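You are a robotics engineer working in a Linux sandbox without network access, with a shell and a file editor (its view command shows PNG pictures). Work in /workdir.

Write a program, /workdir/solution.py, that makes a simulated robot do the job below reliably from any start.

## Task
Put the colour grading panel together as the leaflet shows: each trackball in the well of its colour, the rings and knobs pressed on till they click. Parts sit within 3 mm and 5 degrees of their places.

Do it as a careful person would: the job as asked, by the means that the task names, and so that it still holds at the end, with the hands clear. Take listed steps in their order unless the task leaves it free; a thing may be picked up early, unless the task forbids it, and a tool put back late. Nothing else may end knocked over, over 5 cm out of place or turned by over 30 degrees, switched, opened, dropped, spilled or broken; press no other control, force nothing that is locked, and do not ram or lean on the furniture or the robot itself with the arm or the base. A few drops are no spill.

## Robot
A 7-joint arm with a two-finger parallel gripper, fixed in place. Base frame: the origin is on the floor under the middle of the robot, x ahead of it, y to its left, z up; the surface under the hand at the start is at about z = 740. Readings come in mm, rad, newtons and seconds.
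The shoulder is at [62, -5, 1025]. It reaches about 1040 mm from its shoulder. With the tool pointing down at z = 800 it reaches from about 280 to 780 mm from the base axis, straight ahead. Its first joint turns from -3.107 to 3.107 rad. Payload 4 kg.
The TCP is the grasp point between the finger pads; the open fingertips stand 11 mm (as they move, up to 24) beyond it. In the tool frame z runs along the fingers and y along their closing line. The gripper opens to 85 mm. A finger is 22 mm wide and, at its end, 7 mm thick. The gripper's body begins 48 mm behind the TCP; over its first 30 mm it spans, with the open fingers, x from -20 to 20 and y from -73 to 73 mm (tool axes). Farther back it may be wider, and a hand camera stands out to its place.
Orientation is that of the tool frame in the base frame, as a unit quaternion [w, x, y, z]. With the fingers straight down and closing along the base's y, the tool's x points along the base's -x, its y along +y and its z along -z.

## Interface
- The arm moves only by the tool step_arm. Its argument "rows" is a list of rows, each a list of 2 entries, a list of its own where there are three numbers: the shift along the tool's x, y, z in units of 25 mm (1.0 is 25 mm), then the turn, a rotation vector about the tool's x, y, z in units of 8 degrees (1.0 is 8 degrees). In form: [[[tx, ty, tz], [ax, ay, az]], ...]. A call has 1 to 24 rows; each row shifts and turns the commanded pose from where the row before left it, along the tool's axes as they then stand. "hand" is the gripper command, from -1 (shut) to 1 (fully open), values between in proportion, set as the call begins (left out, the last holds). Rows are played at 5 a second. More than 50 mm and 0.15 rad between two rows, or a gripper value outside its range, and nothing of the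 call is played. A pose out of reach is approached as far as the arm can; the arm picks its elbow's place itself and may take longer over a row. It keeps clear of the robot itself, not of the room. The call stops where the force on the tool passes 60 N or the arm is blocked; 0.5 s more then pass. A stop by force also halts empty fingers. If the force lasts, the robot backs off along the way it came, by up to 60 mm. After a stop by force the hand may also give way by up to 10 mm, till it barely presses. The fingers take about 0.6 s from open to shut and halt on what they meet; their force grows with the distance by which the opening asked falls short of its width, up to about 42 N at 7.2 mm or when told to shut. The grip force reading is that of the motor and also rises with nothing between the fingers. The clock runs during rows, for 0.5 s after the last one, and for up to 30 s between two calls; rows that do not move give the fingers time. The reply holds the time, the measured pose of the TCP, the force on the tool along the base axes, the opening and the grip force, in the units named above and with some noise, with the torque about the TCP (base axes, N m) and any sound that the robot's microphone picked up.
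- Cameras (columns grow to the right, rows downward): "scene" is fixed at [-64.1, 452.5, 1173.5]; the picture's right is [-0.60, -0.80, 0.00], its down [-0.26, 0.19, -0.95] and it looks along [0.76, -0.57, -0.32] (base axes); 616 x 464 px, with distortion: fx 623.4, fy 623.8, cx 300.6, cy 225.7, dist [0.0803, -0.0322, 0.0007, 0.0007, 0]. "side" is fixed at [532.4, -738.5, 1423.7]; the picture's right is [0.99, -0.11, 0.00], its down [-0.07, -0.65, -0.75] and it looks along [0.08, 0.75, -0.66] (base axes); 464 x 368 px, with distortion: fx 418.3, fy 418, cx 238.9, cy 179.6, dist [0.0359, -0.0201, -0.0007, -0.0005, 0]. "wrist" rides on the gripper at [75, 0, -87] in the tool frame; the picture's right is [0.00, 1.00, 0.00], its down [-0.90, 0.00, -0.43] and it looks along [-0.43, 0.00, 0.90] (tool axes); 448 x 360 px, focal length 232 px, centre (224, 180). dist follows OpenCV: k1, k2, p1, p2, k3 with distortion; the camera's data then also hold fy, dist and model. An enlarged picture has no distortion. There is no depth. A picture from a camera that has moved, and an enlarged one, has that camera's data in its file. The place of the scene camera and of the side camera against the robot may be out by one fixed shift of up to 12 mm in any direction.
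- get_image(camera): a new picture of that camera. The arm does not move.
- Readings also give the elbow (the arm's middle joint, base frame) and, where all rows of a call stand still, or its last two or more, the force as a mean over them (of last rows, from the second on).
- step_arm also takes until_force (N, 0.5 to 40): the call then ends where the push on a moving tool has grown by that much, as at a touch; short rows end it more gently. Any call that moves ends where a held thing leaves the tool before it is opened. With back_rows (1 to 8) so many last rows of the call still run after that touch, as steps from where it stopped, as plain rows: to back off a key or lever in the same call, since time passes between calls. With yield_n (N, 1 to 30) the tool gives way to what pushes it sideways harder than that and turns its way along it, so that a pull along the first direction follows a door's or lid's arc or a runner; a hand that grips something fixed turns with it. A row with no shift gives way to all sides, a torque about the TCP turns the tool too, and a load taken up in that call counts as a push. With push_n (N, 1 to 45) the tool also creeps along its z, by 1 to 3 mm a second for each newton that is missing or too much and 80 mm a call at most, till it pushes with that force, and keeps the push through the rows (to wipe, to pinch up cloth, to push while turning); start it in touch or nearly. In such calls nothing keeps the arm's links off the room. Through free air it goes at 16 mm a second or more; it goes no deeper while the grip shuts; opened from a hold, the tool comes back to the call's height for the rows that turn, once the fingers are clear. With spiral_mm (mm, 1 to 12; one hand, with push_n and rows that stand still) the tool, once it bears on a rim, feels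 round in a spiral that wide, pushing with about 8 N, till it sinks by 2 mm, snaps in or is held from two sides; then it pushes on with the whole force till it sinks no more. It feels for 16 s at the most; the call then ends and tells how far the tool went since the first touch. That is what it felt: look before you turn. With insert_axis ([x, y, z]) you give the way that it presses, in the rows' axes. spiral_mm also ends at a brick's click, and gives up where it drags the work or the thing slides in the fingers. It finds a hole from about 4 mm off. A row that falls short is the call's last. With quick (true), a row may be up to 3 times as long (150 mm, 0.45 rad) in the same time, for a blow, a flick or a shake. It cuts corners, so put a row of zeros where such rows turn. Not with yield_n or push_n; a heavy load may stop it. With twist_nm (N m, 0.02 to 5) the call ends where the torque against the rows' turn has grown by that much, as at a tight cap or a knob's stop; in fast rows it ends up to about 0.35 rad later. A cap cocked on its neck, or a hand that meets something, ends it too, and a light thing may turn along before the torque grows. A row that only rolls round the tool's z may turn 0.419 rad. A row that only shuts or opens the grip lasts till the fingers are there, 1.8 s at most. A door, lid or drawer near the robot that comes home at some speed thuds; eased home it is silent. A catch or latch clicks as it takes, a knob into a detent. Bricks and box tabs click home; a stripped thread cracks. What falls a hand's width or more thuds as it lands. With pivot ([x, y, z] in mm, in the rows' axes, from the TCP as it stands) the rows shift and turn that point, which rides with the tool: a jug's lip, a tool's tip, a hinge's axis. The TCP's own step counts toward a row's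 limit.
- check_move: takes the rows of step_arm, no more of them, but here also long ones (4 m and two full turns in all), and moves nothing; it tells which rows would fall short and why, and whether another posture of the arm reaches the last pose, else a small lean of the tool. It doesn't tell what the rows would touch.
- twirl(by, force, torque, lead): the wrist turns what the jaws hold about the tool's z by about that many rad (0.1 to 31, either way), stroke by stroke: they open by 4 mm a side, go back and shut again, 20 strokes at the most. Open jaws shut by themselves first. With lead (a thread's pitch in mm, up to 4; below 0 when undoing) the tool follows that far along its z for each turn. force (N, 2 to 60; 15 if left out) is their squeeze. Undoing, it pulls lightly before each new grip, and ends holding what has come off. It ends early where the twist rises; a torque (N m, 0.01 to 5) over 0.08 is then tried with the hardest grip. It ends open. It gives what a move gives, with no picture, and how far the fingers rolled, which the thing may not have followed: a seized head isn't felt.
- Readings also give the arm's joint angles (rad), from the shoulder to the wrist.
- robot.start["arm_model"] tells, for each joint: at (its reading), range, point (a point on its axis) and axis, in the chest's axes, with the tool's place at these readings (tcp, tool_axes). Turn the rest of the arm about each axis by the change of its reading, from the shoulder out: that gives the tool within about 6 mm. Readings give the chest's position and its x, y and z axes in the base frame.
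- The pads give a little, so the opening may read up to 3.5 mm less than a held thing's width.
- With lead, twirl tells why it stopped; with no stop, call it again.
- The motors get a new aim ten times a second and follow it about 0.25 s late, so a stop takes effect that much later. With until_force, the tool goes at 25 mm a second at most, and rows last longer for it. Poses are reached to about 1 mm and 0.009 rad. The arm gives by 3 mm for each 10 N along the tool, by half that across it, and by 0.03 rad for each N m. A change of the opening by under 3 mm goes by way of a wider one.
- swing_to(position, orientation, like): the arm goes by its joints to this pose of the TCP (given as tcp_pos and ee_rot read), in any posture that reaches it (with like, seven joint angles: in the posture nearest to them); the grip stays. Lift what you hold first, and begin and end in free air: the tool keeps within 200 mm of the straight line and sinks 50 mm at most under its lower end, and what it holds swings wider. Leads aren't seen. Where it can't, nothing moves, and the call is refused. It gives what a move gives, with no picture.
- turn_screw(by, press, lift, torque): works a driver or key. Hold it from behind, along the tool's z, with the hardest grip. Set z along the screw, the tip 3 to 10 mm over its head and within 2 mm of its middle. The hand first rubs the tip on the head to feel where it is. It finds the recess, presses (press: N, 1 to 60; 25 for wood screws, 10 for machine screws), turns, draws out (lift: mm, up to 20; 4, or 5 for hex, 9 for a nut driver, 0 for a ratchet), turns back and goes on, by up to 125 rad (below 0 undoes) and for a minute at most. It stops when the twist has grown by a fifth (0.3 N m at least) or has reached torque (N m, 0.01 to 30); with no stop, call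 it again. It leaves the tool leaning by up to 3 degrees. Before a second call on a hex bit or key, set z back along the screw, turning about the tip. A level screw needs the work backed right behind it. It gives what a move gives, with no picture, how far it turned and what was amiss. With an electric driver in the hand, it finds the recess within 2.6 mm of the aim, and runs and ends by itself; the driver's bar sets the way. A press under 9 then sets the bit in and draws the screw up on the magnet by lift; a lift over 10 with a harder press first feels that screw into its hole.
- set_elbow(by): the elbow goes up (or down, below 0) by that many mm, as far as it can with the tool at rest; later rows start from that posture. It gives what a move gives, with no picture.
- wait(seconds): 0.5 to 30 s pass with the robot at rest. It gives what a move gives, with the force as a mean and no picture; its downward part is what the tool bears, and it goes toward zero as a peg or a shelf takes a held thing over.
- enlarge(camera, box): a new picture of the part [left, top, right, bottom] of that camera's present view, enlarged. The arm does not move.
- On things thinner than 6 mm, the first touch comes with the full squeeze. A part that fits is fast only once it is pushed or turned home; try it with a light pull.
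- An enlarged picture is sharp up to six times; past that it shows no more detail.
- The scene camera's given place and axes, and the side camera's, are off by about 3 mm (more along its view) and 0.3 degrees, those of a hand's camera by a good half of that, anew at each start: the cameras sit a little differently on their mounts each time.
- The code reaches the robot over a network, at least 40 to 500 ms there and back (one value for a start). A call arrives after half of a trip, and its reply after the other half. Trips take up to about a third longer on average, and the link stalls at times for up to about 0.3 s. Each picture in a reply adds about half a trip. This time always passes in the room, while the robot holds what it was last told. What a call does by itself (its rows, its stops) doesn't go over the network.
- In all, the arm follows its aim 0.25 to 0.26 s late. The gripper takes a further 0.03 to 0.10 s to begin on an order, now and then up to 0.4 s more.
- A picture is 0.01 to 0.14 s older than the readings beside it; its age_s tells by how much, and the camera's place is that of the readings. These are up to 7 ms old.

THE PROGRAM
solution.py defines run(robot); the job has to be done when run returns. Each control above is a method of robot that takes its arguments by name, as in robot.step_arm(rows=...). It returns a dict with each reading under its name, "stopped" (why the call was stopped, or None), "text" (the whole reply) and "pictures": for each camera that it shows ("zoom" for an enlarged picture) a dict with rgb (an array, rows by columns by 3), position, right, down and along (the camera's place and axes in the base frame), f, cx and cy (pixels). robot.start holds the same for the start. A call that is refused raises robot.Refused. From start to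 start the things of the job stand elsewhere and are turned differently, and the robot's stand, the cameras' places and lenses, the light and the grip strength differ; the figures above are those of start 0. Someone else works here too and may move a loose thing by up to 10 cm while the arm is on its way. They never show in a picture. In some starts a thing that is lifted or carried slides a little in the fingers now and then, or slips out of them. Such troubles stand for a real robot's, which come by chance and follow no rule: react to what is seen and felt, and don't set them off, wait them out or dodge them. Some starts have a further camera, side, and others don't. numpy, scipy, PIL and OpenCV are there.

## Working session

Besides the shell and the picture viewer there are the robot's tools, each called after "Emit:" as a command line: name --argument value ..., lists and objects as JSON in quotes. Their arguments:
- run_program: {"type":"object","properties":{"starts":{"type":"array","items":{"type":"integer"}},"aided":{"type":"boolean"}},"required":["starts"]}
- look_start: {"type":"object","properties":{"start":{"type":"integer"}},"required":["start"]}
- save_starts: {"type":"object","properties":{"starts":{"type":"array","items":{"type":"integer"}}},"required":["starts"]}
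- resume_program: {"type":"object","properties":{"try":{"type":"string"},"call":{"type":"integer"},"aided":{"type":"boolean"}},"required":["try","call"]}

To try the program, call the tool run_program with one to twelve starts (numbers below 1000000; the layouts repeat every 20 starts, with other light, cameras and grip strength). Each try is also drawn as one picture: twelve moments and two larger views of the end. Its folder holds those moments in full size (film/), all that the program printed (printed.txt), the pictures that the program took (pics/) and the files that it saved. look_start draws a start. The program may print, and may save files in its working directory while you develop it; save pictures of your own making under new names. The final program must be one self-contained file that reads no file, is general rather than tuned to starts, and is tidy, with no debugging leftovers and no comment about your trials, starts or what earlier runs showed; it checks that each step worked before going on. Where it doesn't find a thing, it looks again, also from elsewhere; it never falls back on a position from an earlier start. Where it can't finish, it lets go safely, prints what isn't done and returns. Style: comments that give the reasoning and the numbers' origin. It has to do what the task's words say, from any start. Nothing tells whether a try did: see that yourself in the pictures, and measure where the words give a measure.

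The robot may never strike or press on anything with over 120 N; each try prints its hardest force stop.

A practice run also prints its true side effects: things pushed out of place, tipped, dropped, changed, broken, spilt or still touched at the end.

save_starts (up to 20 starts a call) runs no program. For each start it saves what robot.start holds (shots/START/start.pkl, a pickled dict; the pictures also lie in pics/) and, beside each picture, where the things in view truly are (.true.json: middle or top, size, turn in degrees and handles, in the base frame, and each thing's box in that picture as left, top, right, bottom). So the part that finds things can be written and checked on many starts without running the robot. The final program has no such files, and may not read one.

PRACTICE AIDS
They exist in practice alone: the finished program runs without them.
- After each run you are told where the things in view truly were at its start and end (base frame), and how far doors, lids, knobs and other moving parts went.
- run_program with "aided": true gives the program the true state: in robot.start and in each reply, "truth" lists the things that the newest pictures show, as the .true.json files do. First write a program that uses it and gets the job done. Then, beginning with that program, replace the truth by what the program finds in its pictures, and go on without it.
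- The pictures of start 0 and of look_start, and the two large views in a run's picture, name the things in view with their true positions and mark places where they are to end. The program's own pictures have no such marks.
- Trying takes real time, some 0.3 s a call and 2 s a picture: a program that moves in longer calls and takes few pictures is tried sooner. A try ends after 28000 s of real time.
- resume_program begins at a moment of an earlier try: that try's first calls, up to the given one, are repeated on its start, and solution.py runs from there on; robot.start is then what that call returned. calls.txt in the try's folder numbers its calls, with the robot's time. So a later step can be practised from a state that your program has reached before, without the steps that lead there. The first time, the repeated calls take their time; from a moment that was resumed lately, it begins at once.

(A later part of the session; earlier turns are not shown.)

```bash
cd /workdir && cat src/h_job.py
```

```text
# ---------------------------------------------------------------- the job

# Speeds in mm per row. A ball that slips out keeps its speed and rolls on, so loads go slowly.
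FREE, LOADED, ROLLING, CLOSE = 40, 24, 12, 9


class Job:
    def __init__(self, robot):
        self.arm = Arm(robot)
        self.eye = Eye(robot, self.arm)
        self.panel = None
        self.held = None
        # Where the parts belong, those of these places that are filled, and the parts seen lying about.
        self.places, self.fitted, self.loose = [], [], []

    def room(self, *without):
        """The obstacles, leaving out what lies at these parts: the part itself, or the ball inside a ring."""
        return Room(self.panel, [part for part in self.loose + self.fitted
                                 if all(length(part.pos - other.pos) > 15 for other in without)])

    def load(self):
        """The held part in the base frame."""
        return self.held.carried(self.arm.pos, self.arm.axes)

    # ------------------------------------------------------------ moving about

    def raised(self, pos, axes):
        """This pose, lifted if need be till the hand and its load pass over everything."""
        points = np.vstack([hand_points(20), self.held.skin()]) if self.held else hand_points(20)
        return vec(*pos[:2], max(pos[2], self.panel.origin[2] + OVERHEAD - (points @ axes[2]).min())), axes

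    def detour(self, start, end):
        """A pose to pass through where the straight way would leave the arm's reach."""
        arm, room = self.arm, self.room()

        def ease(*poses):
            return min(arm.ease(*arm.way(a, b, FREE)).min() for a, b in zip(poses, poses[1:]))

        def merit(via):
            pos, axes = via
            return (min(ease(start, via, end), 0.3) - 0.001 * length(pos - middle)
                    - 0.1 * room.in_leaflet(pos + hand_points(20) @ axes.T).max())

        if ease(start, end) > min(arm.ease(*start), arm.ease(*end), 0.05) - 0.05:
            return []
        middle = (start[0] + end[0]) / 2
        outward = unit((middle - arm.shoulder) * [1, 1, 0])
        attitudes = [attitude(yaw_of(axes), lean) for _, axes in (start, end) for lean in (0, 25)] + [start[1], end[1]]
        return [max((self.raised(middle + out * outward + up * UP, axes)
                     for out in (0, -70, 70, 140) for up in (0, 70) for axes in attitudes), key=merit)]

    def travel(self, pos, axes, opening=None):
        """Up, across and down to a pose in free air."""
        arm = self.arm
        speed = FREE if not self.held else ROLLING if self.held.kind == "ball" else LOADED
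        start, end = self.raised(arm.aim, arm.aim_axes), self.raised(pos, axes)
        legs = [(*start, 2 * CLOSE)] if start[0][2] > arm.aim[2] + 1 else []
        legs += [(*pose, speed) for pose in (*self.detour(start, end), end)]
        legs += [(pos, axes, CLOSE)] if end[0][2] > pos[2] + 1 else []
        arrived = arm.follow(*legs, rest=1, opening=opening)
        if not arrived and not arm.reply["stopped"]:
            # The posture has run into a joint's limit. A swing may sag by 50 mm, so it goes that much higher.
            arm.shift(55 * UP, speed)
            arm.swing(end[0] + 55 * UP, axes)
            arrived = arm.follow((pos, axes, CLOSE), rest=1, opening=opening)
        self.check_hold()
        if not arrived:
            raise Trouble(f"the arm did not get there ({arm.reply['stopped'] or 'out of reach'})")

    def rise(self):
        """Straight up into free air."""
        self.arm.follow((*self.raised(self.arm.aim, self.arm.aim_axes), CLOSE), rest=1)

    def check_hold(self):
        """The pads give by 3.5 mm at most, so fingers that are 6 mm too close together are empty."""
        arm = self.arm
        if self.held and (arm.opening < self.held.width - 6 or "left the tool" in arm.reply["text"]):
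            lost, self.held = self.load(), None
            self.search_near(lost)
            raise Trouble(f"the {lost.name} slipped out")

    def view(self, point, distance, half, swivel=0, lean=10):
        """A picture of `half` mm round a point, from this distance, with the fingers opened out of the way."""
        self.travel(*self.raised(*self.eye.pose(point, distance, self.arm.bearing(point) + swivel, lean)), opening=85)
        return self.eye.picture(point, half)

    # ------------------------------------------------------------ finding things

    def find_panel(self):
        """Look down on the table from high up, at one bearing after another, till the panel shows."""
        arm, first = self.arm, self.panel and self.panel.first
        ahead = arm.bearing(first.origin) if first else 0.5 * arm.bearing(arm.pos)
        for bearing, reach in itertools.product(ahead + vec(0, 40, -40, 80, -80), (540, 400)):
            point = vec(*arm.shoulder[:2], TABLE_GUESS) + about_z(bearing) @ vec(reach, 0, 0)
            with suppress(Trouble):
                arm.swing(*self.eye.pose(point, 520, bearing, 10))
                score, panel = spot_panel(self.eye.picture(point, 400))
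                if score < 0.3:
                    continue
                self.move_panel(Panel(vec(*panel.origin[:2], first.origin[2]), panel.yaw, first) if first else panel)
                if self.check_panel(self.view(panel.origin, 330, 130), 12):
                    return
        raise Hopeless("the panel is nowhere to be seen")

    def move_panel(self, panel):
        for place in self.places:
            place.pos = panel.world(self.panel.local(place.pos))
        self.panel = panel

    def check_panel(self, picture, doubt):
        """Follow the panel by this picture, for up to about `doubt` mm. False if half its edges are not found."""
        picture.hide([part.skin() for part in self.fitted + ([self.load()] if self.held else [])])
        panel, support = track(self.panel, picture, doubt)
        if support > 0.5:
            self.move_panel(panel)
        return support > 0.5

    def sweep(self, middle, reach, swivel, lean):
        """Six pictures round `middle`. With a `reach` of 1 they cover the board and a hand's width beyond it."""
        board, bearing = self.panel.board, self.arm.bearing
        across = min((board.yaw, board.yaw + 180), key=lambda yaw: abs(wrap(yaw - bearing(board.origin))))
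        for x, y in ((-1, 1), (-1, 0), (-1, -1), (1, -1), (1, 0), (1, 1)):
            point = middle + board.axes @ vec(105 * x, 230 * y, 0) * reach
            yield self.view(point, 380, 145 * reach, wrap(across - bearing(point)) + swivel, lean)

    def survey(self, swivel):
        """Measure the panel and the camera's errors, read the wells' colours and find the parts."""
        # Views turned far against each other tell the camera's errors from the panel's place.
        views = itertools.chain(self.sweep(self.panel.board_middle, 1, swivel, 10), (
            self.view(self.panel.origin, 215, 110, *slant) for slant in ((60, 0), (swivel, 25), (-60, 0))))
        pictures, poses = zip(*((picture, (self.arm.pos, self.arm.axes)) for picture in views))
        self.eye.align(pictures, poses)
        panel, fix, support = calibrate(self.panel, pictures)
        if support < 0.6:
            raise Trouble("the pictures of the panel do not agree")
        self.panel, self.eye.fix = replace(panel, first=panel), fix
        colours = {"ball": self.panel.colours(pictures), "ring": [""] * 3, "knob": [""] * 4}
        self.places = [Part(kind, self.panel.world(seat + HOME[kind] * UP), colour=colour)
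                       for kind in ("ball", "ring", "knob") for seat, colour in zip(SEATS[kind], colours[kind])]
        self.note(pictures, [BOARD_Z])

    def note(self, pictures, levels):
        """Add the parts not yet accounted for that these pictures show."""
        for level, place in itertools.product(levels, {place.name: place for place in self.places}.values()):
            known = self.loose + self.fitted
            missing = sum(p.name == place.name for p in self.places) - sum(p.name == place.name for p in known)
            if missing > 0:
                self.loose += recognise(pictures, self.panel, place.kind, place.colour, missing, known, level)

    def search_near(self, part):
        """Look for a part that has left its place, from straight above and then from the side."""
        count = len(self.loose)
        for swivel, lean, half in ((0, 10, 135), (50, -10, 170)):
            point = vec(*part.pos[:2], self.panel.origin[2] + BOARD_Z)
            self.note([self.view(point, 330, half, swivel, lean)], [BOARD_Z, 0])
            for found in self.loose[count:]:
                if found.name == part.name:
                    # It keeps its record, so that a troublesome part does not hold up the others.
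                    found.failures = part.failures
                    return

    def choose(self, place):
        """The part to fit at this place. If none is known, look again, from elsewhere and farther round."""
        def rank(part):
            # What has fallen on the panel goes first, as it may be in the way of the others.
            off_panel = (np.abs(self.panel.local(part.pos)[:2]) > PANEL).any()
            return self.room().threaded(part), off_panel, part.failures, length(part.pos - place.pos)

        board = self.panel.board_middle
        for sweep in ((board, 1, 25, -10), (self.panel.origin, 0.4, 0, 25), (board, 1.4, -25, 10), None):
            parts = [part for part in self.loose if part.name == place.name]
            if parts:
                return min(parts, key=rank)
            if sweep:
                self.note(list(self.sweep(*sweep)), [BOARD_Z, 0])
        raise Hopeless(f"no {place.name} is to be seen")

    def look_at(self, part):
        """Measure a loose part from close by. It may have been moved since it was last seen."""
        half = SIZE[part.kind][0] + 24
        pictures = [self.eye.picture(part.pos, half)]
        if part.studied and pictures[0].agreement(part.outline(pictures[0].eye), 2) > 0.5:
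            return part
        self.loose.remove(part)

        def plausible(seen):
            # Less support will do where the part is expected than where it is searched for.
            return seen if seen.support > CONVINCING[part.kind] - 0.08 and coloured(pictures[0], seen) else None

        seen = plausible(locate(pictures, part, self.panel, 2.5)) or next((
            other for level in (BOARD_Z, 0)
            for other in recognise(pictures, self.panel, part.kind, part.colour, 1, self.loose + self.fitted, level)
        ), None)
        if not seen or seen.kind == "knob" and seen.tilt > 30:
            # Slanting views get round glare, and only they show which end of a fallen knob has the cap.
            guess = seen or part
            pictures = [self.view(guess.pos, 175, half, swivel, -20) for swivel in (-45, 45)] + pictures * bool(seen)
            again = locate(pictures, guess, self.panel, 3)
            seen = again if seen and again.support > 0.35 else plausible(again)
        if not seen:
            part.failures += 1
            self.search_near(part)
            raise Trouble(f"the {part.name} is no longer where it was")
        # The arm has moved for the slanting views, so they call for a last glance before the grip, but only once.
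        self.loose.append(replace(seen, failures=part.failures, studied=len(pictures) > 1 and not part.studied))
        return self.loose[-1]

    def look_at_load(self):
        """Measure the held part anew: it may have slid or tipped in the fingers."""
        arm, expected = self.arm, self.load()
        picture = self.eye.picture(expected.pos, SIZE[expected.kind][0] + 12)
        tried = [sharpen([picture], search(picture, expected, spread, seed), (3, 3, 3, 0.2))
                 for seed, spread in enumerate([(1, 1, 0.03), (2.5, 2.5, 0.1), (4, 4, 0.25)])]
        seen = max(tried, key=lambda part: part.support + picture.agreement(part.outline(picture.eye), 1.5))
        if seen.support > 0.3:
            self.held = replace(seen, pos=(seen.pos - arm.pos) @ arm.axes, axis=seen.axis @ arm.axes)

    def is_home(self, place):
        """Whether a picture from here shows the part within the 3 mm and 5 degrees that the job allows."""
        picture = self.eye.picture(place.pos, SIZE[place.kind][0] + 22)
        if place.kind == "ball":
            # The well centres a ball, so it is enough that its colour shows there.
            return coloured(picture, place)
        seen = sharpen([picture], place, (2, 2, 0.3, 0.05))
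        return seen.support > 0.45 and length(seen.pos - place.pos) < 3 and seen.tilt < 5

    # ------------------------------------------------------------ handling

    def approach(self, part, place):
        """Plan a grip, go over the part and look again, till it is seen where the plan has it."""
        arm, seen_from_here = self.arm, False
        goal = place.lifted(MEETS["ball"]) if place.kind == "ball" else place
        for _ in range(6):
            room = self.room(part, place)
            if room.threaded(part) and seen_from_here:
                raise Hopeless(f"a {part.name} is threaded on a closed handle of the board")
            unsure = room.threaded(part) or part.tilt > 50 and not seen_from_here
            plan = None if unsure else plan_for(arm, room, part, goal)
            if plan and plan.grip:
                pose = self.raised(plan.pick.pos + 30 * UP, plan.pick.axes)
                if length(pose[0] - arm.aim) > 4 or length(turn_of(arm.aim_axes.T @ pose[1])) > 0.1:
                    self.travel(*pose, opening=part.width + 2 * plan.grip.slack)
                if seen_from_here and not part.studied:
                    return part, plan
            elif seen_from_here:
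                part.failures += 1
                raise (Trouble if part.failures < 4 else Hopeless)(f"there is no safe grip on the {part.name}")
            else:
                self.travel(*self.raised(*self.eye.pose(part.pos, 190, arm.bearing(part.pos), 10)), opening=85)
            seen = self.look_at(part)
            if seen is part and plan and plan.grip:
                return part, plan
            part, seen_from_here = seen, seen.studied or length(seen.pos - part.pos) < 4
        raise Trouble(f"the {part.name} does not keep still")

    def pick_up(self, part, plan):
        """Lower the fingers round the part, minding any touch, grip it and lift it clear."""
        arm, (_, pos, axes), width = self.arm, plan.pick, part.width
        part.failures += 1
        arm.follow((pos + 42 * UP, axes, 2 * CLOSE), opening=width + 2 * plan.grip.slack)
        if not arm.lower(pos, np.zeros(3), (30, 16, 0), 6) and arm.pos[2] > pos[2] + 3:
            part.studied = False
            raise Trouble(f"the fingers met something beside the {part.name}")
        arm.settle(pos)
        self.loose.remove(part)
        arm.grip(0)
        # The opening may read up to 3.5 mm short, as the pads give.
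        if abs(arm.opening - width) > 3.5:
            arm.grip(max(arm.opening, width) + 2 * plan.grip.slack)
            self.search_near(part)
            raise Trouble(f"the fingers missed the {part.name}")
        # The pads centre the part between them and square it to their faces.
        self.held = replace(part, pos=(part.pos - arm.pos) @ arm.axes * [1, 0, 1],
                            axis=unit(part.axis @ arm.axes * [1, 0, 1]), studied=False)
        # Lift lightly at first: a part that is caught somewhere must not be torn loose.
        for move in (plan.slide + UP, 24 * UP) if plan.slide.any() else (6 * UP,):
            if not arm.shift(move, 5, until_force=12):
                self.check_hold()
                self.let_go()
                raise Trouble(f"the {part.name} is caught")

    def bring(self, goal, height):
        """Carry the load till it is `height` over its goal, with a spin that leaves the fingers room."""
        # If the part has slid up in the fingers, the pose for a goal a little higher has to do.
        for spare in (0, 3, 6):
            _, pos, axes = stance(self.arm, self.room(goal), Grip(0, self.held, 4), goal.lifted(spare))
            if pos is not None:
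                return self.travel(pos + (height - spare) * UP, axes)
        raise Trouble(f"the {self.held.name} sits too badly in the fingers")

    def bring_to_seat(self, place, height):
        """Carry the load over its place, then measure both the panel and the load from there."""
        self.bring(place, height)
        if not self.check_panel(self.eye.picture(self.panel.origin, 150), 5):
            raise Trouble("the panel is no longer where it was")
        self.look_at_load()

    def let_go(self):
        """Open just enough to clear the part, so as not to brush its neighbours, and rise."""
        part = self.load()
        self.arm.grip(part.width + 9)
        self.held = None
        self.loose.append(part)
        self.rise()
        return part

    def set_down(self, goal):
        """Lower the load till it touches the board; one that leans by less than 45 degrees then stands up."""
        self.bring(goal, 10)
        self.arm.shift(-14 * UP, 2, until_force=2.5)
        self.check_hold()
        part = self.let_go()
        if part.tilt < 45:
            part.axis = UP.copy()
        part.pos[2] = self.panel.origin[2] + BOARD_Z + part.depth

    def drop_in(self, place):
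        """Lower the held ball till the fingertips touch the collar, and let it drop the rest of the way."""
        release = place.lifted(MEETS["ball"])
        self.bring_to_seat(release, 8)
        self.arm.lower(release.pos, self.held.pos, (2, -10), 3)
        self.check_hold()
        self.arm.shift(0.5 * UP, 1)
        part = self.let_go()
        if not self.is_home(place):
            raise Trouble(f"the {part.name} is not in its well")
        return part

    def seat(self, place, push):
        """Push the held ring or knob onto its seat: by sight first, and by feel if that misses. True if it is down."""
        arm, meets = self.arm, MEETS[place.kind]

        def height():
            self.check_hold()
            return self.load().pos[2] - place.pos[2]

        def down():
            # The catch takes from about 3 mm over home; a part on its seat's rim stands 2.5 mm higher at least.
            return height() < (4 if arm.caught else 2)

        self.bring_to_seat(place, 26)
        if self.load().tilt > 6:
            self.bring_to_seat(place, 26)
        # Turn the hand till the part is level, then come down in stages and push 6 mm past home.
        arm.caught, axes = False, tilt_to(self.load().axis).T @ arm.aim_axes
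        arm.follow((place.pos + (meets + 11) * UP - axes @ self.held.pos, axes, 5), until_force=6)
        arm.lower(place.pos, self.held.pos, (meets + 6, meets + 2, -6), 9)
        if height() > meets + 5:
            raise Trouble(f"something is in the way of the {place.name}")
        if not down():
            arm.shift(2.5 * UP, 2)
            if not arm.caught:
                arm.feel(push)
        if down():
            return True
        arm.shift((meets + 8 - height()) * UP, 3, until_force=10)
        return False

    def press_top(self, place):
        """Press a seated part with the fingertips: shut on a knob's cap, or astride the ball on a ring."""
        arm, opening = self.arm, 40 if place.kind == "ring" else 0
        # With the hand leaning, the fingertips' lower edge bears on the part's middle line.
        top, edge = place.pos + SIZE[place.kind][1] * UP, vec(-11, 0, tip_reach(opening))
        poses = [(top + 25 * UP - axes @ edge, axes) for lean in (10, 20, 30)
                 for axes in [attitude(arm.bearing(top), lean)]]
        self.travel(*max(poses, key=lambda pose: min(arm.ease(*pose), 0.7)), opening=opening)
        arm.lower(top, edge, (14, 7, -8), 14)
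        self.rise()

    def press_on(self, place):
        """Press the held ring or knob on till it clicks, and let it go."""
        arm = self.arm
        # A catch takes about 4 N; the harder pushes are for a part that has jammed askew.
        if not any(self.seat(place, push) for push in (12, 16, 22)):
            raise Trouble(f"the {place.name} does not go on")
        # The pads draw back as they open, which could undo the catch. So 4 N of push stay on meanwhile;
        # the arm gives 0.3 mm per newton.
        arm.shift(0.3 * (arm.reply["force"][2] - 4) * UP, 2)
        part = self.let_go()
        if not arm.caught:
            self.press_top(place)
        if not arm.caught:
            raise Trouble(f"the {place.name} did not click")
        return part

    def put_aside(self):
        """Set the load down on a free spot, upright if that can be done, or else where the hand is."""
        load = self.load()
        for axis, spot in itertools.product((UP, load.axis), self.room().free_spots(load.pos)):
            try:
                return self.set_down(load.stood(spot, axis))
            except Trouble:
                if not self.held:
                    return
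        self.arm.shift((self.panel.origin[2] + TABLE_Z - self.load().pos[2]) * UP, 5, until_force=2.5)
        self.let_go()

    def recover(self):
        """Get the hand empty and into free air, and make sure of the panel's place."""
        if self.held:
            self.put_aside()
        self.rise()
        if not self.check_panel(self.view(self.panel.origin, 330, 130), 12):
            self.find_panel()

    def fit(self, place):
        """Get one part to its place. A fallen knob may take four goes even if none fails; twelve are allowed."""
        upset = False
        for _ in range(12):
            try:
                if upset:
                    self.recover()
                upset = True
                part = self.choose(place)
                # A ball that slipped out over its own well is home already.
                if place.kind != "ball" or length(part.pos - place.pos) > 3:
                    part, plan = self.approach(part, place)
                    self.pick_up(part, plan)
                    if length((plan.goal.pos - place.pos)[:2]) > 1:
                        self.set_down(plan.goal)
                        upset = False
                        continue
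                    part = self.drop_in(place) if place.kind == "ball" else self.press_on(place)
                self.loose.remove(part)
                self.fitted.append(place)
                return
            except Hopeless as trouble:
                print(f"Giving up: {trouble}.")
                break
            except Trouble as trouble:
                print(f"Trying again: {trouble}.")
        if self.held:
            self.put_aside()

    def inspect(self):
        """Look at every fitted part with the hand clear; what two views leave in doubt does not count."""
        # The microphone does not tell which catch has come undone, so then all are pressed once more.
        for place in self.fitted:
            if self.arm.popped and place.kind != "ball":
                self.press_top(place)
        doubtful = self.fitted
        for swivel, lean in ((0, 10), (40, -10)):
            if doubtful:
                self.check_panel(self.view(self.panel.origin, 300, 130, swivel, lean), 5)
                doubtful = [place for place in doubtful if not self.is_home(place)]
        self.fitted = [place for place in self.fitted if place not in doubtful]

    def assemble(self):
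        """Balls, then rings, then knobs, as on the leaflet."""
        for swivel in (0, 20, -20):
            self.find_panel()
            try:
                self.survey(swivel)
                break
            except Trouble as trouble:
                print(f"Looking again: {trouble}.")
        for place in self.places:
            # A ring would shut its ball out, so it goes only on a well that is filled.
            if place.kind != "ring" or any(length(part.pos - place.pos) < 5 for part in self.fitted):
                self.fit(place)
        self.inspect()


def run(robot):
    job = Job(robot)
    try:
        job.assemble()
    except Trouble as trouble:
        print(f"Stopping: {trouble}.")
    left = [place.name for place in job.places if place not in job.fitted] if job.places else ["all parts"]
    print(f"Not done: {', '.join(left)}." if left else "The panel is together.")
```

```bash
cd /workdir && cat src/a_geom.py src/b_arm.py src/f_plan.py
```

```text
"""Put the colour grading panel together: trackballs, then rings, then knobs, as the leaflet shows.

All measuring is done with the hand camera, by fitting wire models of the panel and the parts to the
edges in enlarged pictures. For each part a grip is chosen that leaves the hand room both where the
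part lies and where it goes; a fallen knob is stood up first. A ball counts as done when its colour
shows in its well, a ring or knob when it has clicked at the right depth. After any trouble the hand
is emptied and the part is looked for anew.

Lengths are in mm, forces in N and angles in degrees, but rotation vectors in radians.
"""
import itertools
import re
from collections import namedtuple
from contextlib import suppress
from dataclasses import dataclass, field, replace
from functools import cached_property, lru_cache

import cv2
import numpy as np
from scipy import ndimage
from scipy.spatial.transform import Rotation

UP = np.array([0.0, 0.0, 1.0])
COLOURS = ("red", "green", "blue")


# ---------------------------------------------------------------- geometry

def vec(*values):
    return np.array(values, float)


def unit(v):
    return v / np.maximum(np.linalg.norm(v, axis=-1, keepdims=True), 1e-9)


def turn(rotvec):
    return Rotation.from_rotvec(rotvec).as_matrix()


def turn_of(matrix):
    return Rotation.from_matrix(matrix).as_rotvec()


def about_z(degrees):
    return turn(np.multiply.outer(np.radians(degrees), UP))


def dot(a, b):
    return (a * b).sum(-1)


def length(v):
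    return np.linalg.norm(v, axis=-1)


def angle(a, b):
    return np.degrees(np.arccos(np.clip(dot(unit(a), unit(b)), -1, 1)))


def wrap(degrees):
    return (degrees + 180) % 360 - 180


def heading(v):
    return np.degrees(np.arctan2(v[..., 1], v[..., 0]))


def yaw_of(axes):
    """The tool's heading, taken from its closing line, which stays near level at any lean."""
    return heading(np.cross(UP, axes[..., 1]))


def tilt_to(axis):
    """The shortest rotation that takes the vertical to this axis, or to each of several."""
    across = unit(np.cross(UP, axis) + [1e-8, 0, 0])
    return turn(across * np.arccos(np.clip(axis[..., 2:], -1, 1)))


def frame(z, y):
    """Axes with this z, and their y as near to this one as can be."""
    x = unit(np.cross(y, z))
    return np.stack([x, np.cross(z, x), z], 1)


def corner(a, b):
    """The distance from a solid's edge, given the distances from the two faces that meet there."""
    return np.hypot(np.maximum(a, 0), np.maximum(b, 0)) + np.minimum(np.maximum(a, b), 0)


def spokes(count):
    """Level unit vectors, evenly spread."""
    turns = np.arange(count) * 2 * np.pi / count
    return np.stack([np.cos(turns), np.sin(turns), np.zeros(count)], 1)


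def attitude(yaw, lean=0.0):
    """Tool axes: fingers down, the camera toward `yaw`, the fingertips swung by `lean` that way."""
    return about_z(yaw) @ turn(vec(0, -np.radians(lean), 0)) @ np.diag([1.0, -1.0, -1.0])


def tip_reach(opening):
    """How far the fingertips stand beyond the TCP.

    The pads swing on 57 mm parallelogram links; the offsets make this 10.5 mm when open
    and 24.4 mm when shut, the range that the robot's description gives.
    """
    return np.sqrt(57.15 ** 2 - (opening / 2 - 4.9) ** 2) - 32.5


class Trouble(Exception):
    """A step did not go as planned; the caller may look again and retry."""


class Hopeless(Trouble):
    """Trying again would not help."""


# ---------------------------------------------------------------- the arm

STILL = [[0, 0, 0], [0, 0, 0]]


class Arm:
    """Moves in base coordinates. Rows add to the commanded pose, so that pose is tracked as `aim`."""

    def __init__(self, robot):
        self.robot = robot
        # Whether the last catch that was heard took, and whether any has ever come undone.
        self.caught = self.popped = False
        self.read(robot.start)
        self.resume()
        model = robot.start["arm_model"]
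        joints = np.array(model["point"])
        self.shoulder = joints[1] + robot.start["chest position"]
        self.upper, self.fore = length(joints[3] - joints[1]), length(joints[5] - joints[3])
        self.hand = length(model["tcp"] - joints[5])

    def call(self, control, **arguments):
        try:
            return getattr(self.robot, control)(**arguments)
        except self.robot.Refused as refusal:
            raise Trouble(f"{control} was refused ({refusal})") from None

    def read(self, reply):
        self.reply = reply
        self.pos = vec(*reply["tcp_pos"])
        self.axes = Rotation.from_quat(np.roll(reply["ee_rot"], -1)).as_matrix()
        self.opening = reply["gripper_width"]
        for sound in re.findall("snap|click|pop", str(reply.get("heard"))):
            self.caught = sound != "pop"
            self.popped |= sound == "pop"

    def resume(self):
        """After a stop the robot goes on from where it is."""
        self.aim, self.aim_axes = self.pos.copy(), self.axes.copy()

    def bearing(self, point):
        return heading(point - self.shoulder)

    def ease(self, pos, axes):
        """How far the elbow-up posture is inside its limits at this pose; below 0 it is outside.

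        The unit is 30 mm of stretch or 15 degrees of a wrist joint; the bounds lie a little inside the
        joints' ranges. The wrist is also kept from straightening, where joints 5 and 7 would spin.
        """
        arm = pos - self.hand * axes[..., 2] - self.shoulder
        span, side = length(arm), unit(np.cross(UP, arm))
        cosine = np.clip((self.fore ** 2 + span ** 2 - self.upper ** 2) / (2 * self.fore * span), -1, 1)[..., None]
        forearm = cosine * unit(arm) + np.sqrt(1 - cosine ** 2) * np.cross(side, unit(arm))
        hinge, bend = np.cross(forearm, axes[..., 2]), angle(forearm, axes[..., 2])
        stretch = np.minimum(self.upper + self.fore - 8 - span, span - 258)
        wrist = np.min([bend - 10, 112 - bend, 110 - angle(hinge, side), 155 - angle(hinge, -axes[..., 1])], 0)
        return np.minimum(stretch / 30, wrist / 15)

    def swing(self, pos, axes):
        """Go to a pose in free air by the joints, ending elbow up with the wrist joints mid-range."""
        like = [float(np.radians(self.bearing(pos))), 0.5, 0, 1.4, 0, 1.2, 0]
        quat = np.roll(Rotation.from_matrix(axes).as_quat(), 1)
        self.read(self.call("swing_to", position=pos.tolist(), orientation=quat.tolist(), like=like))
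        self.resume()

    def way(self, start, end, step):
        """Positions and axes from start to end. The yaw goes the way round that keeps joint 7 off its stop."""
        (p0, r0), (p1, r1) = start, end
        yaw0, yaw1 = (self.bearing(p) + wrap(yaw_of(r) - self.bearing(p)) for p, r in (start, end))
        rest = turn_of(r0.T @ about_z(yaw0 - yaw1) @ r1)
        # A row may turn by 0.15 rad at most.
        count = int(np.ceil(max(1, length(p1 - p0) / step, (np.radians(abs(yaw1 - yaw0)) + length(rest)) / 0.14)))
        shares = np.arange(1, count + 1) / count
        return p0 + np.outer(shares, p1 - p0), about_z(shares * (yaw1 - yaw0)) @ r0 @ turn(np.outer(shares, rest))

    def follow(self, *legs, rest=0, opening=None, **options):
        """Play legs of (position, axes, mm per row). Returns False if the arm stopped on the way."""
        poses = [(self.aim, self.aim_axes)]
        for pos, axes, step in legs:
            poses += zip(*self.way(poses[-1], (pos, axes), step))
        poses += [poses[-1]] * rest
        # step_arm counts in units of 25 mm and 8 degrees, and takes 24 rows a call.
        rows = [[(r0.T @ (p1 - p0) / 25).tolist(), (np.degrees(turn_of(r0.T @ r1)) / 8).tolist()]
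                for (p0, r0), (p1, r1) in zip(poses, poses[1:])]
        if opening is not None:
            options["hand"] = float(np.clip(opening / 42.5 - 1, -1, 1))
        for first in range(0, len(rows), 24):
            self.read(self.call("step_arm", rows=rows[first:first + 24], **options))
            if self.reply["stopped"] or "out of reach" in self.reply["text"]:
                self.resume()
                if "on the row's line" in str(self.reply["stopped"]):
                    (start, _), (end, self.aim_axes) = poses[0], poses[-1]
                    self.aim = start + unit(end - start) * dot(self.pos - start, unit(end - start))
                return False
        self.aim, self.aim_axes = poses[-1]
        if length(poses[-1][0] - poses[0][0]) > 40:
            # The true commanded pose drifts from the tracked one. Friction errors average out
            # over long moves, so a share of what is left after each is put down to drift.
            self.aim = self.aim + 0.4 * (self.pos - self.aim)
            self.aim_axes = turn(0.5 * turn_of(self.axes @ self.aim_axes.T)) @ self.aim_axes
        return True

    def shift(self, by, step, **options):
        return self.follow((self.aim + by, self.aim_axes, step), **options)

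    def grip(self, opening):
        self.follow(rest=2, opening=opening)

    def lower(self, goal, point, heights, force):
        """Bring the tool's `point` down over `goal`, height by height. Returns False at a touch.

        Joint friction holds the tool up to 2 mm to one side, and to the same side for as long as it
        keeps sinking. So each stage takes out most of what the one before has left. Below height 0
        a touch is due, and short rows make it gentle.
        """
        for height in heights:
            miss = goal + height * UP - self.pos - self.axes @ point
            if not self.shift(miss * [0.8, 0.8, 1], 5 if height >= 0 else 1.5, until_force=force):
                return False
        return True

    def settle(self, goal):
        """Nudge the TCP to within 0.8 mm of `goal`, about the best the arm does, unless something is in the way."""
        for _ in range(3):
            if length(goal - self.pos) < 0.8 or not self.shift(0.75 * (goal - self.pos), 3, until_force=4):
                return

    def feel(self, push):
        """Press down and feel round till the held part sinks in; the spiral finds a hole from 4 mm off."""
        down = (self.aim_axes.T @ -UP).tolist()
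        self.read(self.call("step_arm", rows=[STILL] * 3, push_n=push, spiral_mm=4, insert_axis=down))
        self.resume()


# ---------------------------------------------------------------- room for the hand

# The board's fittings in the panel's frame: two handles of 7 mm rod, and three low wooden ball rests.
HANDLE_Y, HANDLE_HALF, HANDLE_Z, ROD = 288.0, 40.0, -2.3, 3.5
RESTS = [vec(x, 205, BOARD_Z) for x in (-120, -45, 30)]
# The leaflet stands behind the board and leans back. Its foot is not measured, so the hand keeps out
# of the wedge that begins a little behind the board as far as the job allows.
LEAFLET_X, LEAFLET_LEAN = 120.0, 0.45
# Seated balls, 23 mm over the panel, are the tallest things to pass.
OVERHEAD = 33.0


def gripper_boxes(opening):
    """Both fingers' tip, pad and linkage, and the body: opposite corners in the tool's frame, and a grid pitch."""
    gap, tip = opening / 2, tip_reach(opening)
    finger = (11, 7, tip - 10, tip, 3.7), (11, 13, tip - 37, tip - 10, 7), (19, 30, -48, tip - 37, 13)
    return [(vec(-wide, side * gap, back), vec(wide, side * (gap + thick), front), pitch) for side in (-1, 1)
            for wide, thick, back, front, pitch in finger] + [(vec(-20, -73, -78), vec(20, 73, -48), 20)]


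@lru_cache(None)
def hand_points(opening):
    """Points over the gripper, the wrist behind it and the camera."""
    boxes = gripper_boxes(opening) + [(vec(-42, -45, -260), vec(42, 45, -78), 30),
                                      (vec(55, -46, -110), vec(95, 46, -72), 20)]
    return np.array([point for low, high, pitch in boxes for point in itertools.product(
        *(np.linspace(a, b, 1 + int(np.ceil(abs(b - a) / pitch))) for a, b in zip(low, high)))])


class Room:
    """The panel, the board and the parts on them, as things to keep clear of."""

    def __init__(self, panel, parts):
        self.panel, self.board, self.parts = panel, panel.board, parts

    def handle_gap(self, points):
        x, y, z = np.moveaxis(self.board.local(points), -1, 0)
        along, across, over = np.abs(x - BOARD_MIDDLE[0]) - HANDLE_HALF, np.abs(y) - HANDLE_Y, z - HANDLE_Z
        return np.hypot(corner(along, over), across) - ROD

    def gap(self, points):
        """Each point's distance from the nearest thing. Height counts double, as it is known better."""
        gaps = np.full(points.shape[:-1], 30.0)
        low = points[..., 2] < self.panel.origin[2] + OVERHEAD
        near = points[low]
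        on_board, on_panel = self.board.local(near)[:, :2], self.panel.local(near)[:, :2]
        z = near[:, 2] - self.panel.origin[2]
        rest, well, shaft = (np.min([length(xy - place[:2]) for place in places], 0)
                             for xy, places in ((on_board, RESTS), (on_panel, WELLS), (on_panel, SHAFTS)))
        # Upright solids, each as the level distance from its wall and the height of its top.
        solids = [(corner(*(np.abs(on_board - BOARD_MIDDLE) - BOARD).T), BOARD_Z),
                  (corner(*(np.abs(on_panel) - PANEL).T), 0), (np.abs(rest - 15.5) - 2.3, BOARD_Z + 4),
                  (well - 21.5, COLLAR_TOP), (shaft - 7, 3), (shaft - 3, SHAFT_TOP)]
        gaps[low] = np.min([2 * (z - TABLE_Z), self.handle_gap(near), *(part.gap(near) for part in self.parts),
                            *(corner(out, 2 * (z - top)) for out, top in solids)], 0)
        return gaps

    def in_leaflet(self, points):
        x, _, z = np.moveaxis(self.board.local(points), -1, 0)
        return np.maximum(x - LEAFLET_X - LEAFLET_LEAN * (z - TABLE_Z), 0)

    def threaded(self, part):
        """Whether a handle's post goes through this ring. The handles are closed, so it cannot come off."""
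        feet = self.board.world(np.array([[BOARD_MIDDLE[0] + x * HANDLE_HALF, y * HANDLE_Y, 0]
                                          for x, y in itertools.product((-1, 1), repeat=2)]))
        return part.kind == "ring" and length((feet - part.pos)[:, :2]).min() < RING_BORE

    def way_out(self, part):
        """The level slide that takes a part from under a handle, so that it can be lifted."""
        skin, heights = part.skin(), np.outer(np.arange(0, 40, 3), UP)[:, None]
        if self.handle_gap(skin + heights).min() > 2.5:
            return np.zeros(3)

        def cost(slide):
            scrape = self.gap(skin + UP + np.outer(np.arange(3, length(slide) + 1, 3), unit(slide))[:, None]).min()
            lift = self.handle_gap(skin + slide + heights).min()
            return 0.05 * length(slide) + 2 * max(5 - lift, 0) + 2 * max(2 - scrape, 0)

        return min((reach * way for reach in range(6, 60, 3) for way in spokes(12) @ self.board.axes.T), key=cost)

    def free_spots(self, near):
        """Places on the board with room to set a part down and grip it anew, the best first."""
        spots = self.board.world(level_grid(vec(*BOARD_MIDDLE, BOARD_Z), 270, 18).reshape(-1, 3))
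        spots = spots[(np.abs(self.board.local(spots)[:, :2] - BOARD_MIDDLE) < BOARD - 38).all(1)]
        around = np.vstack([radius * spokes(24) for radius in (0, 12, 24, 36, 48, 60)]) + 3 * UP
        blocked = self.gap(spots[:, None] + around) < 3
        score = np.where(blocked, length(around), 70).min(1) - 0.04 * length(spots - near)
        chosen = []
        for spot in spots[np.argsort(-score)][:40]:
            if all(length(spot - other) > 70 for other in chosen):
                chosen.append(spot)
        return chosen[:3]


# ---------------------------------------------------------------- grips

# Costs are in one unit throughout: 1 stands for a quarter of the hold lost, or for only 4 mm of room.
# Under 5 a move is sound; from 25 on it is not made.
# `held` is the part in the tool's frame; `slack` is the room left at each side of it when open.
Grip = namedtuple("Grip", "cost held slack")
Stance = namedtuple("Stance", "cost pos axes")
IMPOSSIBLE = Stance(np.inf, None, None)


def grips(kind, leans):
    """Ways to hold a part across its diameter, the surest first."""
    tip = tip_reach(2 * SIZE[kind][0])
    # The pads meet a drum along a line: the knurled band of a ring, the whole wall of a knob.
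    # How much of that line lies well inside the pads tells how sure the grip is.
    wall, wanted = {"ball": ((0, 0), 0), "ring": ((-6.2, 2.3), 4.3), "knob": ((-8.5, 7.3), 10.5)}[kind]
    # How far the fingertips may reach past the part's middle, at most: they must stay off what it lies on.
    depths = {"ball": (8.5, 6), "ring": (3.75, 2.5, 1.25, 0), "knob": (7, 5, 3.5, 2, 0.5)}[kind]
    found = []
    for lean, aside, depth, slack in itertools.product(leans, (0, -3, 3, -6, 6), depths, (7, 4)):
        held = Part(kind, vec(aside, 0, tip - depth), attitude(0, lean).T @ UP)
        line = held.pos + np.outer(np.linspace(*wall, 30), held.axis)
        inside = np.minimum(11 - np.abs(line[:, 0]), tip - line[:, 2])
        if kind == "ball":
            hold = inside.min() / max(depths)
        else:
            hold = min(np.ptp(wall) * np.clip((inside - 0.5) / 2.5, 0, 1).mean() / wanted, 1)
        if hold > 0.45:
            found.append(Grip(4 * (1 - hold) + 0.02 * min(abs(lean), 40) + 0.05 * abs(aside) + 0.2 * (7 - slack),
                              held, slack))
    return sorted(found, key=lambda grip: grip.cost)


def stance(arm, room, grip, goal, slide=None, budget=np.inf):
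    """The best tool pose that has the held part at `goal`. Parts are round, so any spin will do.

    With a `slide` (see way_out) the pose is for picking the part up, without one for putting it down.
    """
    spins = about_z(np.arange(0, 360, 10))
    level = np.cross(UP, goal.axis) if 1 < goal.tilt < 179 else room.panel.axes[:, 1]
    axes = frame(goal.axis, level) @ spins @ frame(grip.held.axis, vec(0, 1, 0)).T
    if slide is None:
        slide = np.zeros(3)
        if 1 < goal.tilt < 50:
            # A part that is to drop onto its base may lean any way: the one that keeps the hand steepest.
            axes = spins @ axes[np.argmin(axes[:, 2, 2])]
    pos = goal.pos - axes @ grip.held.pos
    over = pos + slide + UP * max(room.panel.origin[2] + OVERHEAD + goal.depth - goal.pos[2], 0)
    ease = np.minimum(arm.ease(pos, axes), arm.ease(over, axes))
    swivel = np.abs(wrap(yaw_of(axes) - arm.bearing(goal.pos)))
    # Swivelled by more than 110 degrees, the camera would come round toward the arm.
    strain = 2.5 * np.maximum(0.7 - ease, 0) + 0.004 * swivel + 0.08 * np.maximum(swivel - 110, 0)
    cost = np.where(ease > 0.05, strain, np.inf)

    shut, opened = hand_points(goal.width), hand_points(goal.width + 2 * grip.slack)
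    # The hand needs room when shut, when open on its way down or up, and along the slide.
    paths = [(shut, np.zeros(3))] + [(opened, height * UP) for height in (0, 6, 13, 22)]
    if slide.any():
        paths += [(shut, share * slide) for share in (0.3, 0.6, 1)] + [(shut, slide + up * UP) for up in (9, 20)]
    gap = np.full(len(pos), np.inf)
    for points, offset in paths:
        live = np.flatnonzero(cost + crowding(gap) < budget)
        if not live.size:
            return IMPOSSIBLE
        hand = pos[live, None] + offset + points @ np.swapaxes(axes[live], 1, 2)
        gap[live] = np.minimum(gap[live], room.gap(hand).min(1))
        if points is shut and not offset.any():
            cost[live] += 0.05 * room.in_leaflet(hand).max(1)
    cost = cost + crowding(gap)
    best = np.argmin(cost)
    return Stance(cost[best], pos[best], axes[best]) if cost[best] < budget else IMPOSSIBLE


def crowding(gap):
    """The cost of little room. The tool's place is good to about 1.5 mm; 6 mm is ample."""
    return np.where(gap > 1, 0.25 * np.maximum(6 - gap, 0) ** 2, np.inf)


Plan = namedtuple("Plan", "cost grip pick slide goal")


def plan_move(arm, room, part, goals, leans):
    """The cheapest grip that serves both to pick the part up and to put it at one of the goals."""
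    slide = room.way_out(part)
    best = Plan(25.0, None, None, None, None)
    for grip in grips(part.kind, leans):
        if grip.cost >= best.cost:
            break
        pick = stance(arm, room, grip, part, slide, best.cost - grip.cost)
        for extra, goal in goals if np.isfinite(pick.cost) else []:
            so_far = grip.cost + pick.cost + extra
            cost = so_far + stance(arm, room, grip._replace(slack=4), goal, budget=best.cost - so_far).cost
            if cost < best.cost:
                best = Plan(cost, grip, pick, slide, goal)
    return best


def plan_for(arm, room, part, place):
    """Take the part straight to its place if that is sound; else to a spot where it lies better."""
    gentle = (0, 10, -10, 20, -20, 30, 40)
    direct = plan_move(arm, room, part, [(0, place)], gentle[:6]) if part.tilt < 50 else None
    if direct and direct.cost < 5:
        return direct
    spots = room.free_spots(part.pos)
    if part.tilt < 50:
        staged = plan_move(arm, room, part, [(0.2 * i, part.stood(spot, UP)) for i, spot in enumerate(spots)], gentle)
        return direct if direct.cost < staged.cost + 3 and direct.grip else staged
    # A knob let go within 50 degrees of upright falls onto its base; 35 degrees leaves a fair margin.
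    upright = [(0.2 * i + 0.03 * tilt, part.stood(spot, turn(vec(0, np.radians(tilt), 0)) @ UP))
               for tilt in (0, 20, 35) for i, spot in enumerate(spots)]
    righted = plan_move(arm, room, part, upright, (45, -45, 55, -55, 65, -65, 80, -80, 90, -90))
    if righted.cost < 10:
        return righted
    # Laid down with its cap away from the robot, a knob is easy to stand up at the next go.
    lying = [(0, part.stood(spot, unit((spot - arm.shoulder) * [1, 1, 0]))) for spot in spots]
    laid = plan_move(arm, room, part, lying, (90, -90, 110, -110, 135, -135, 160, -160))
    return min(righted, laid, key=lambda plan: plan.cost)
```

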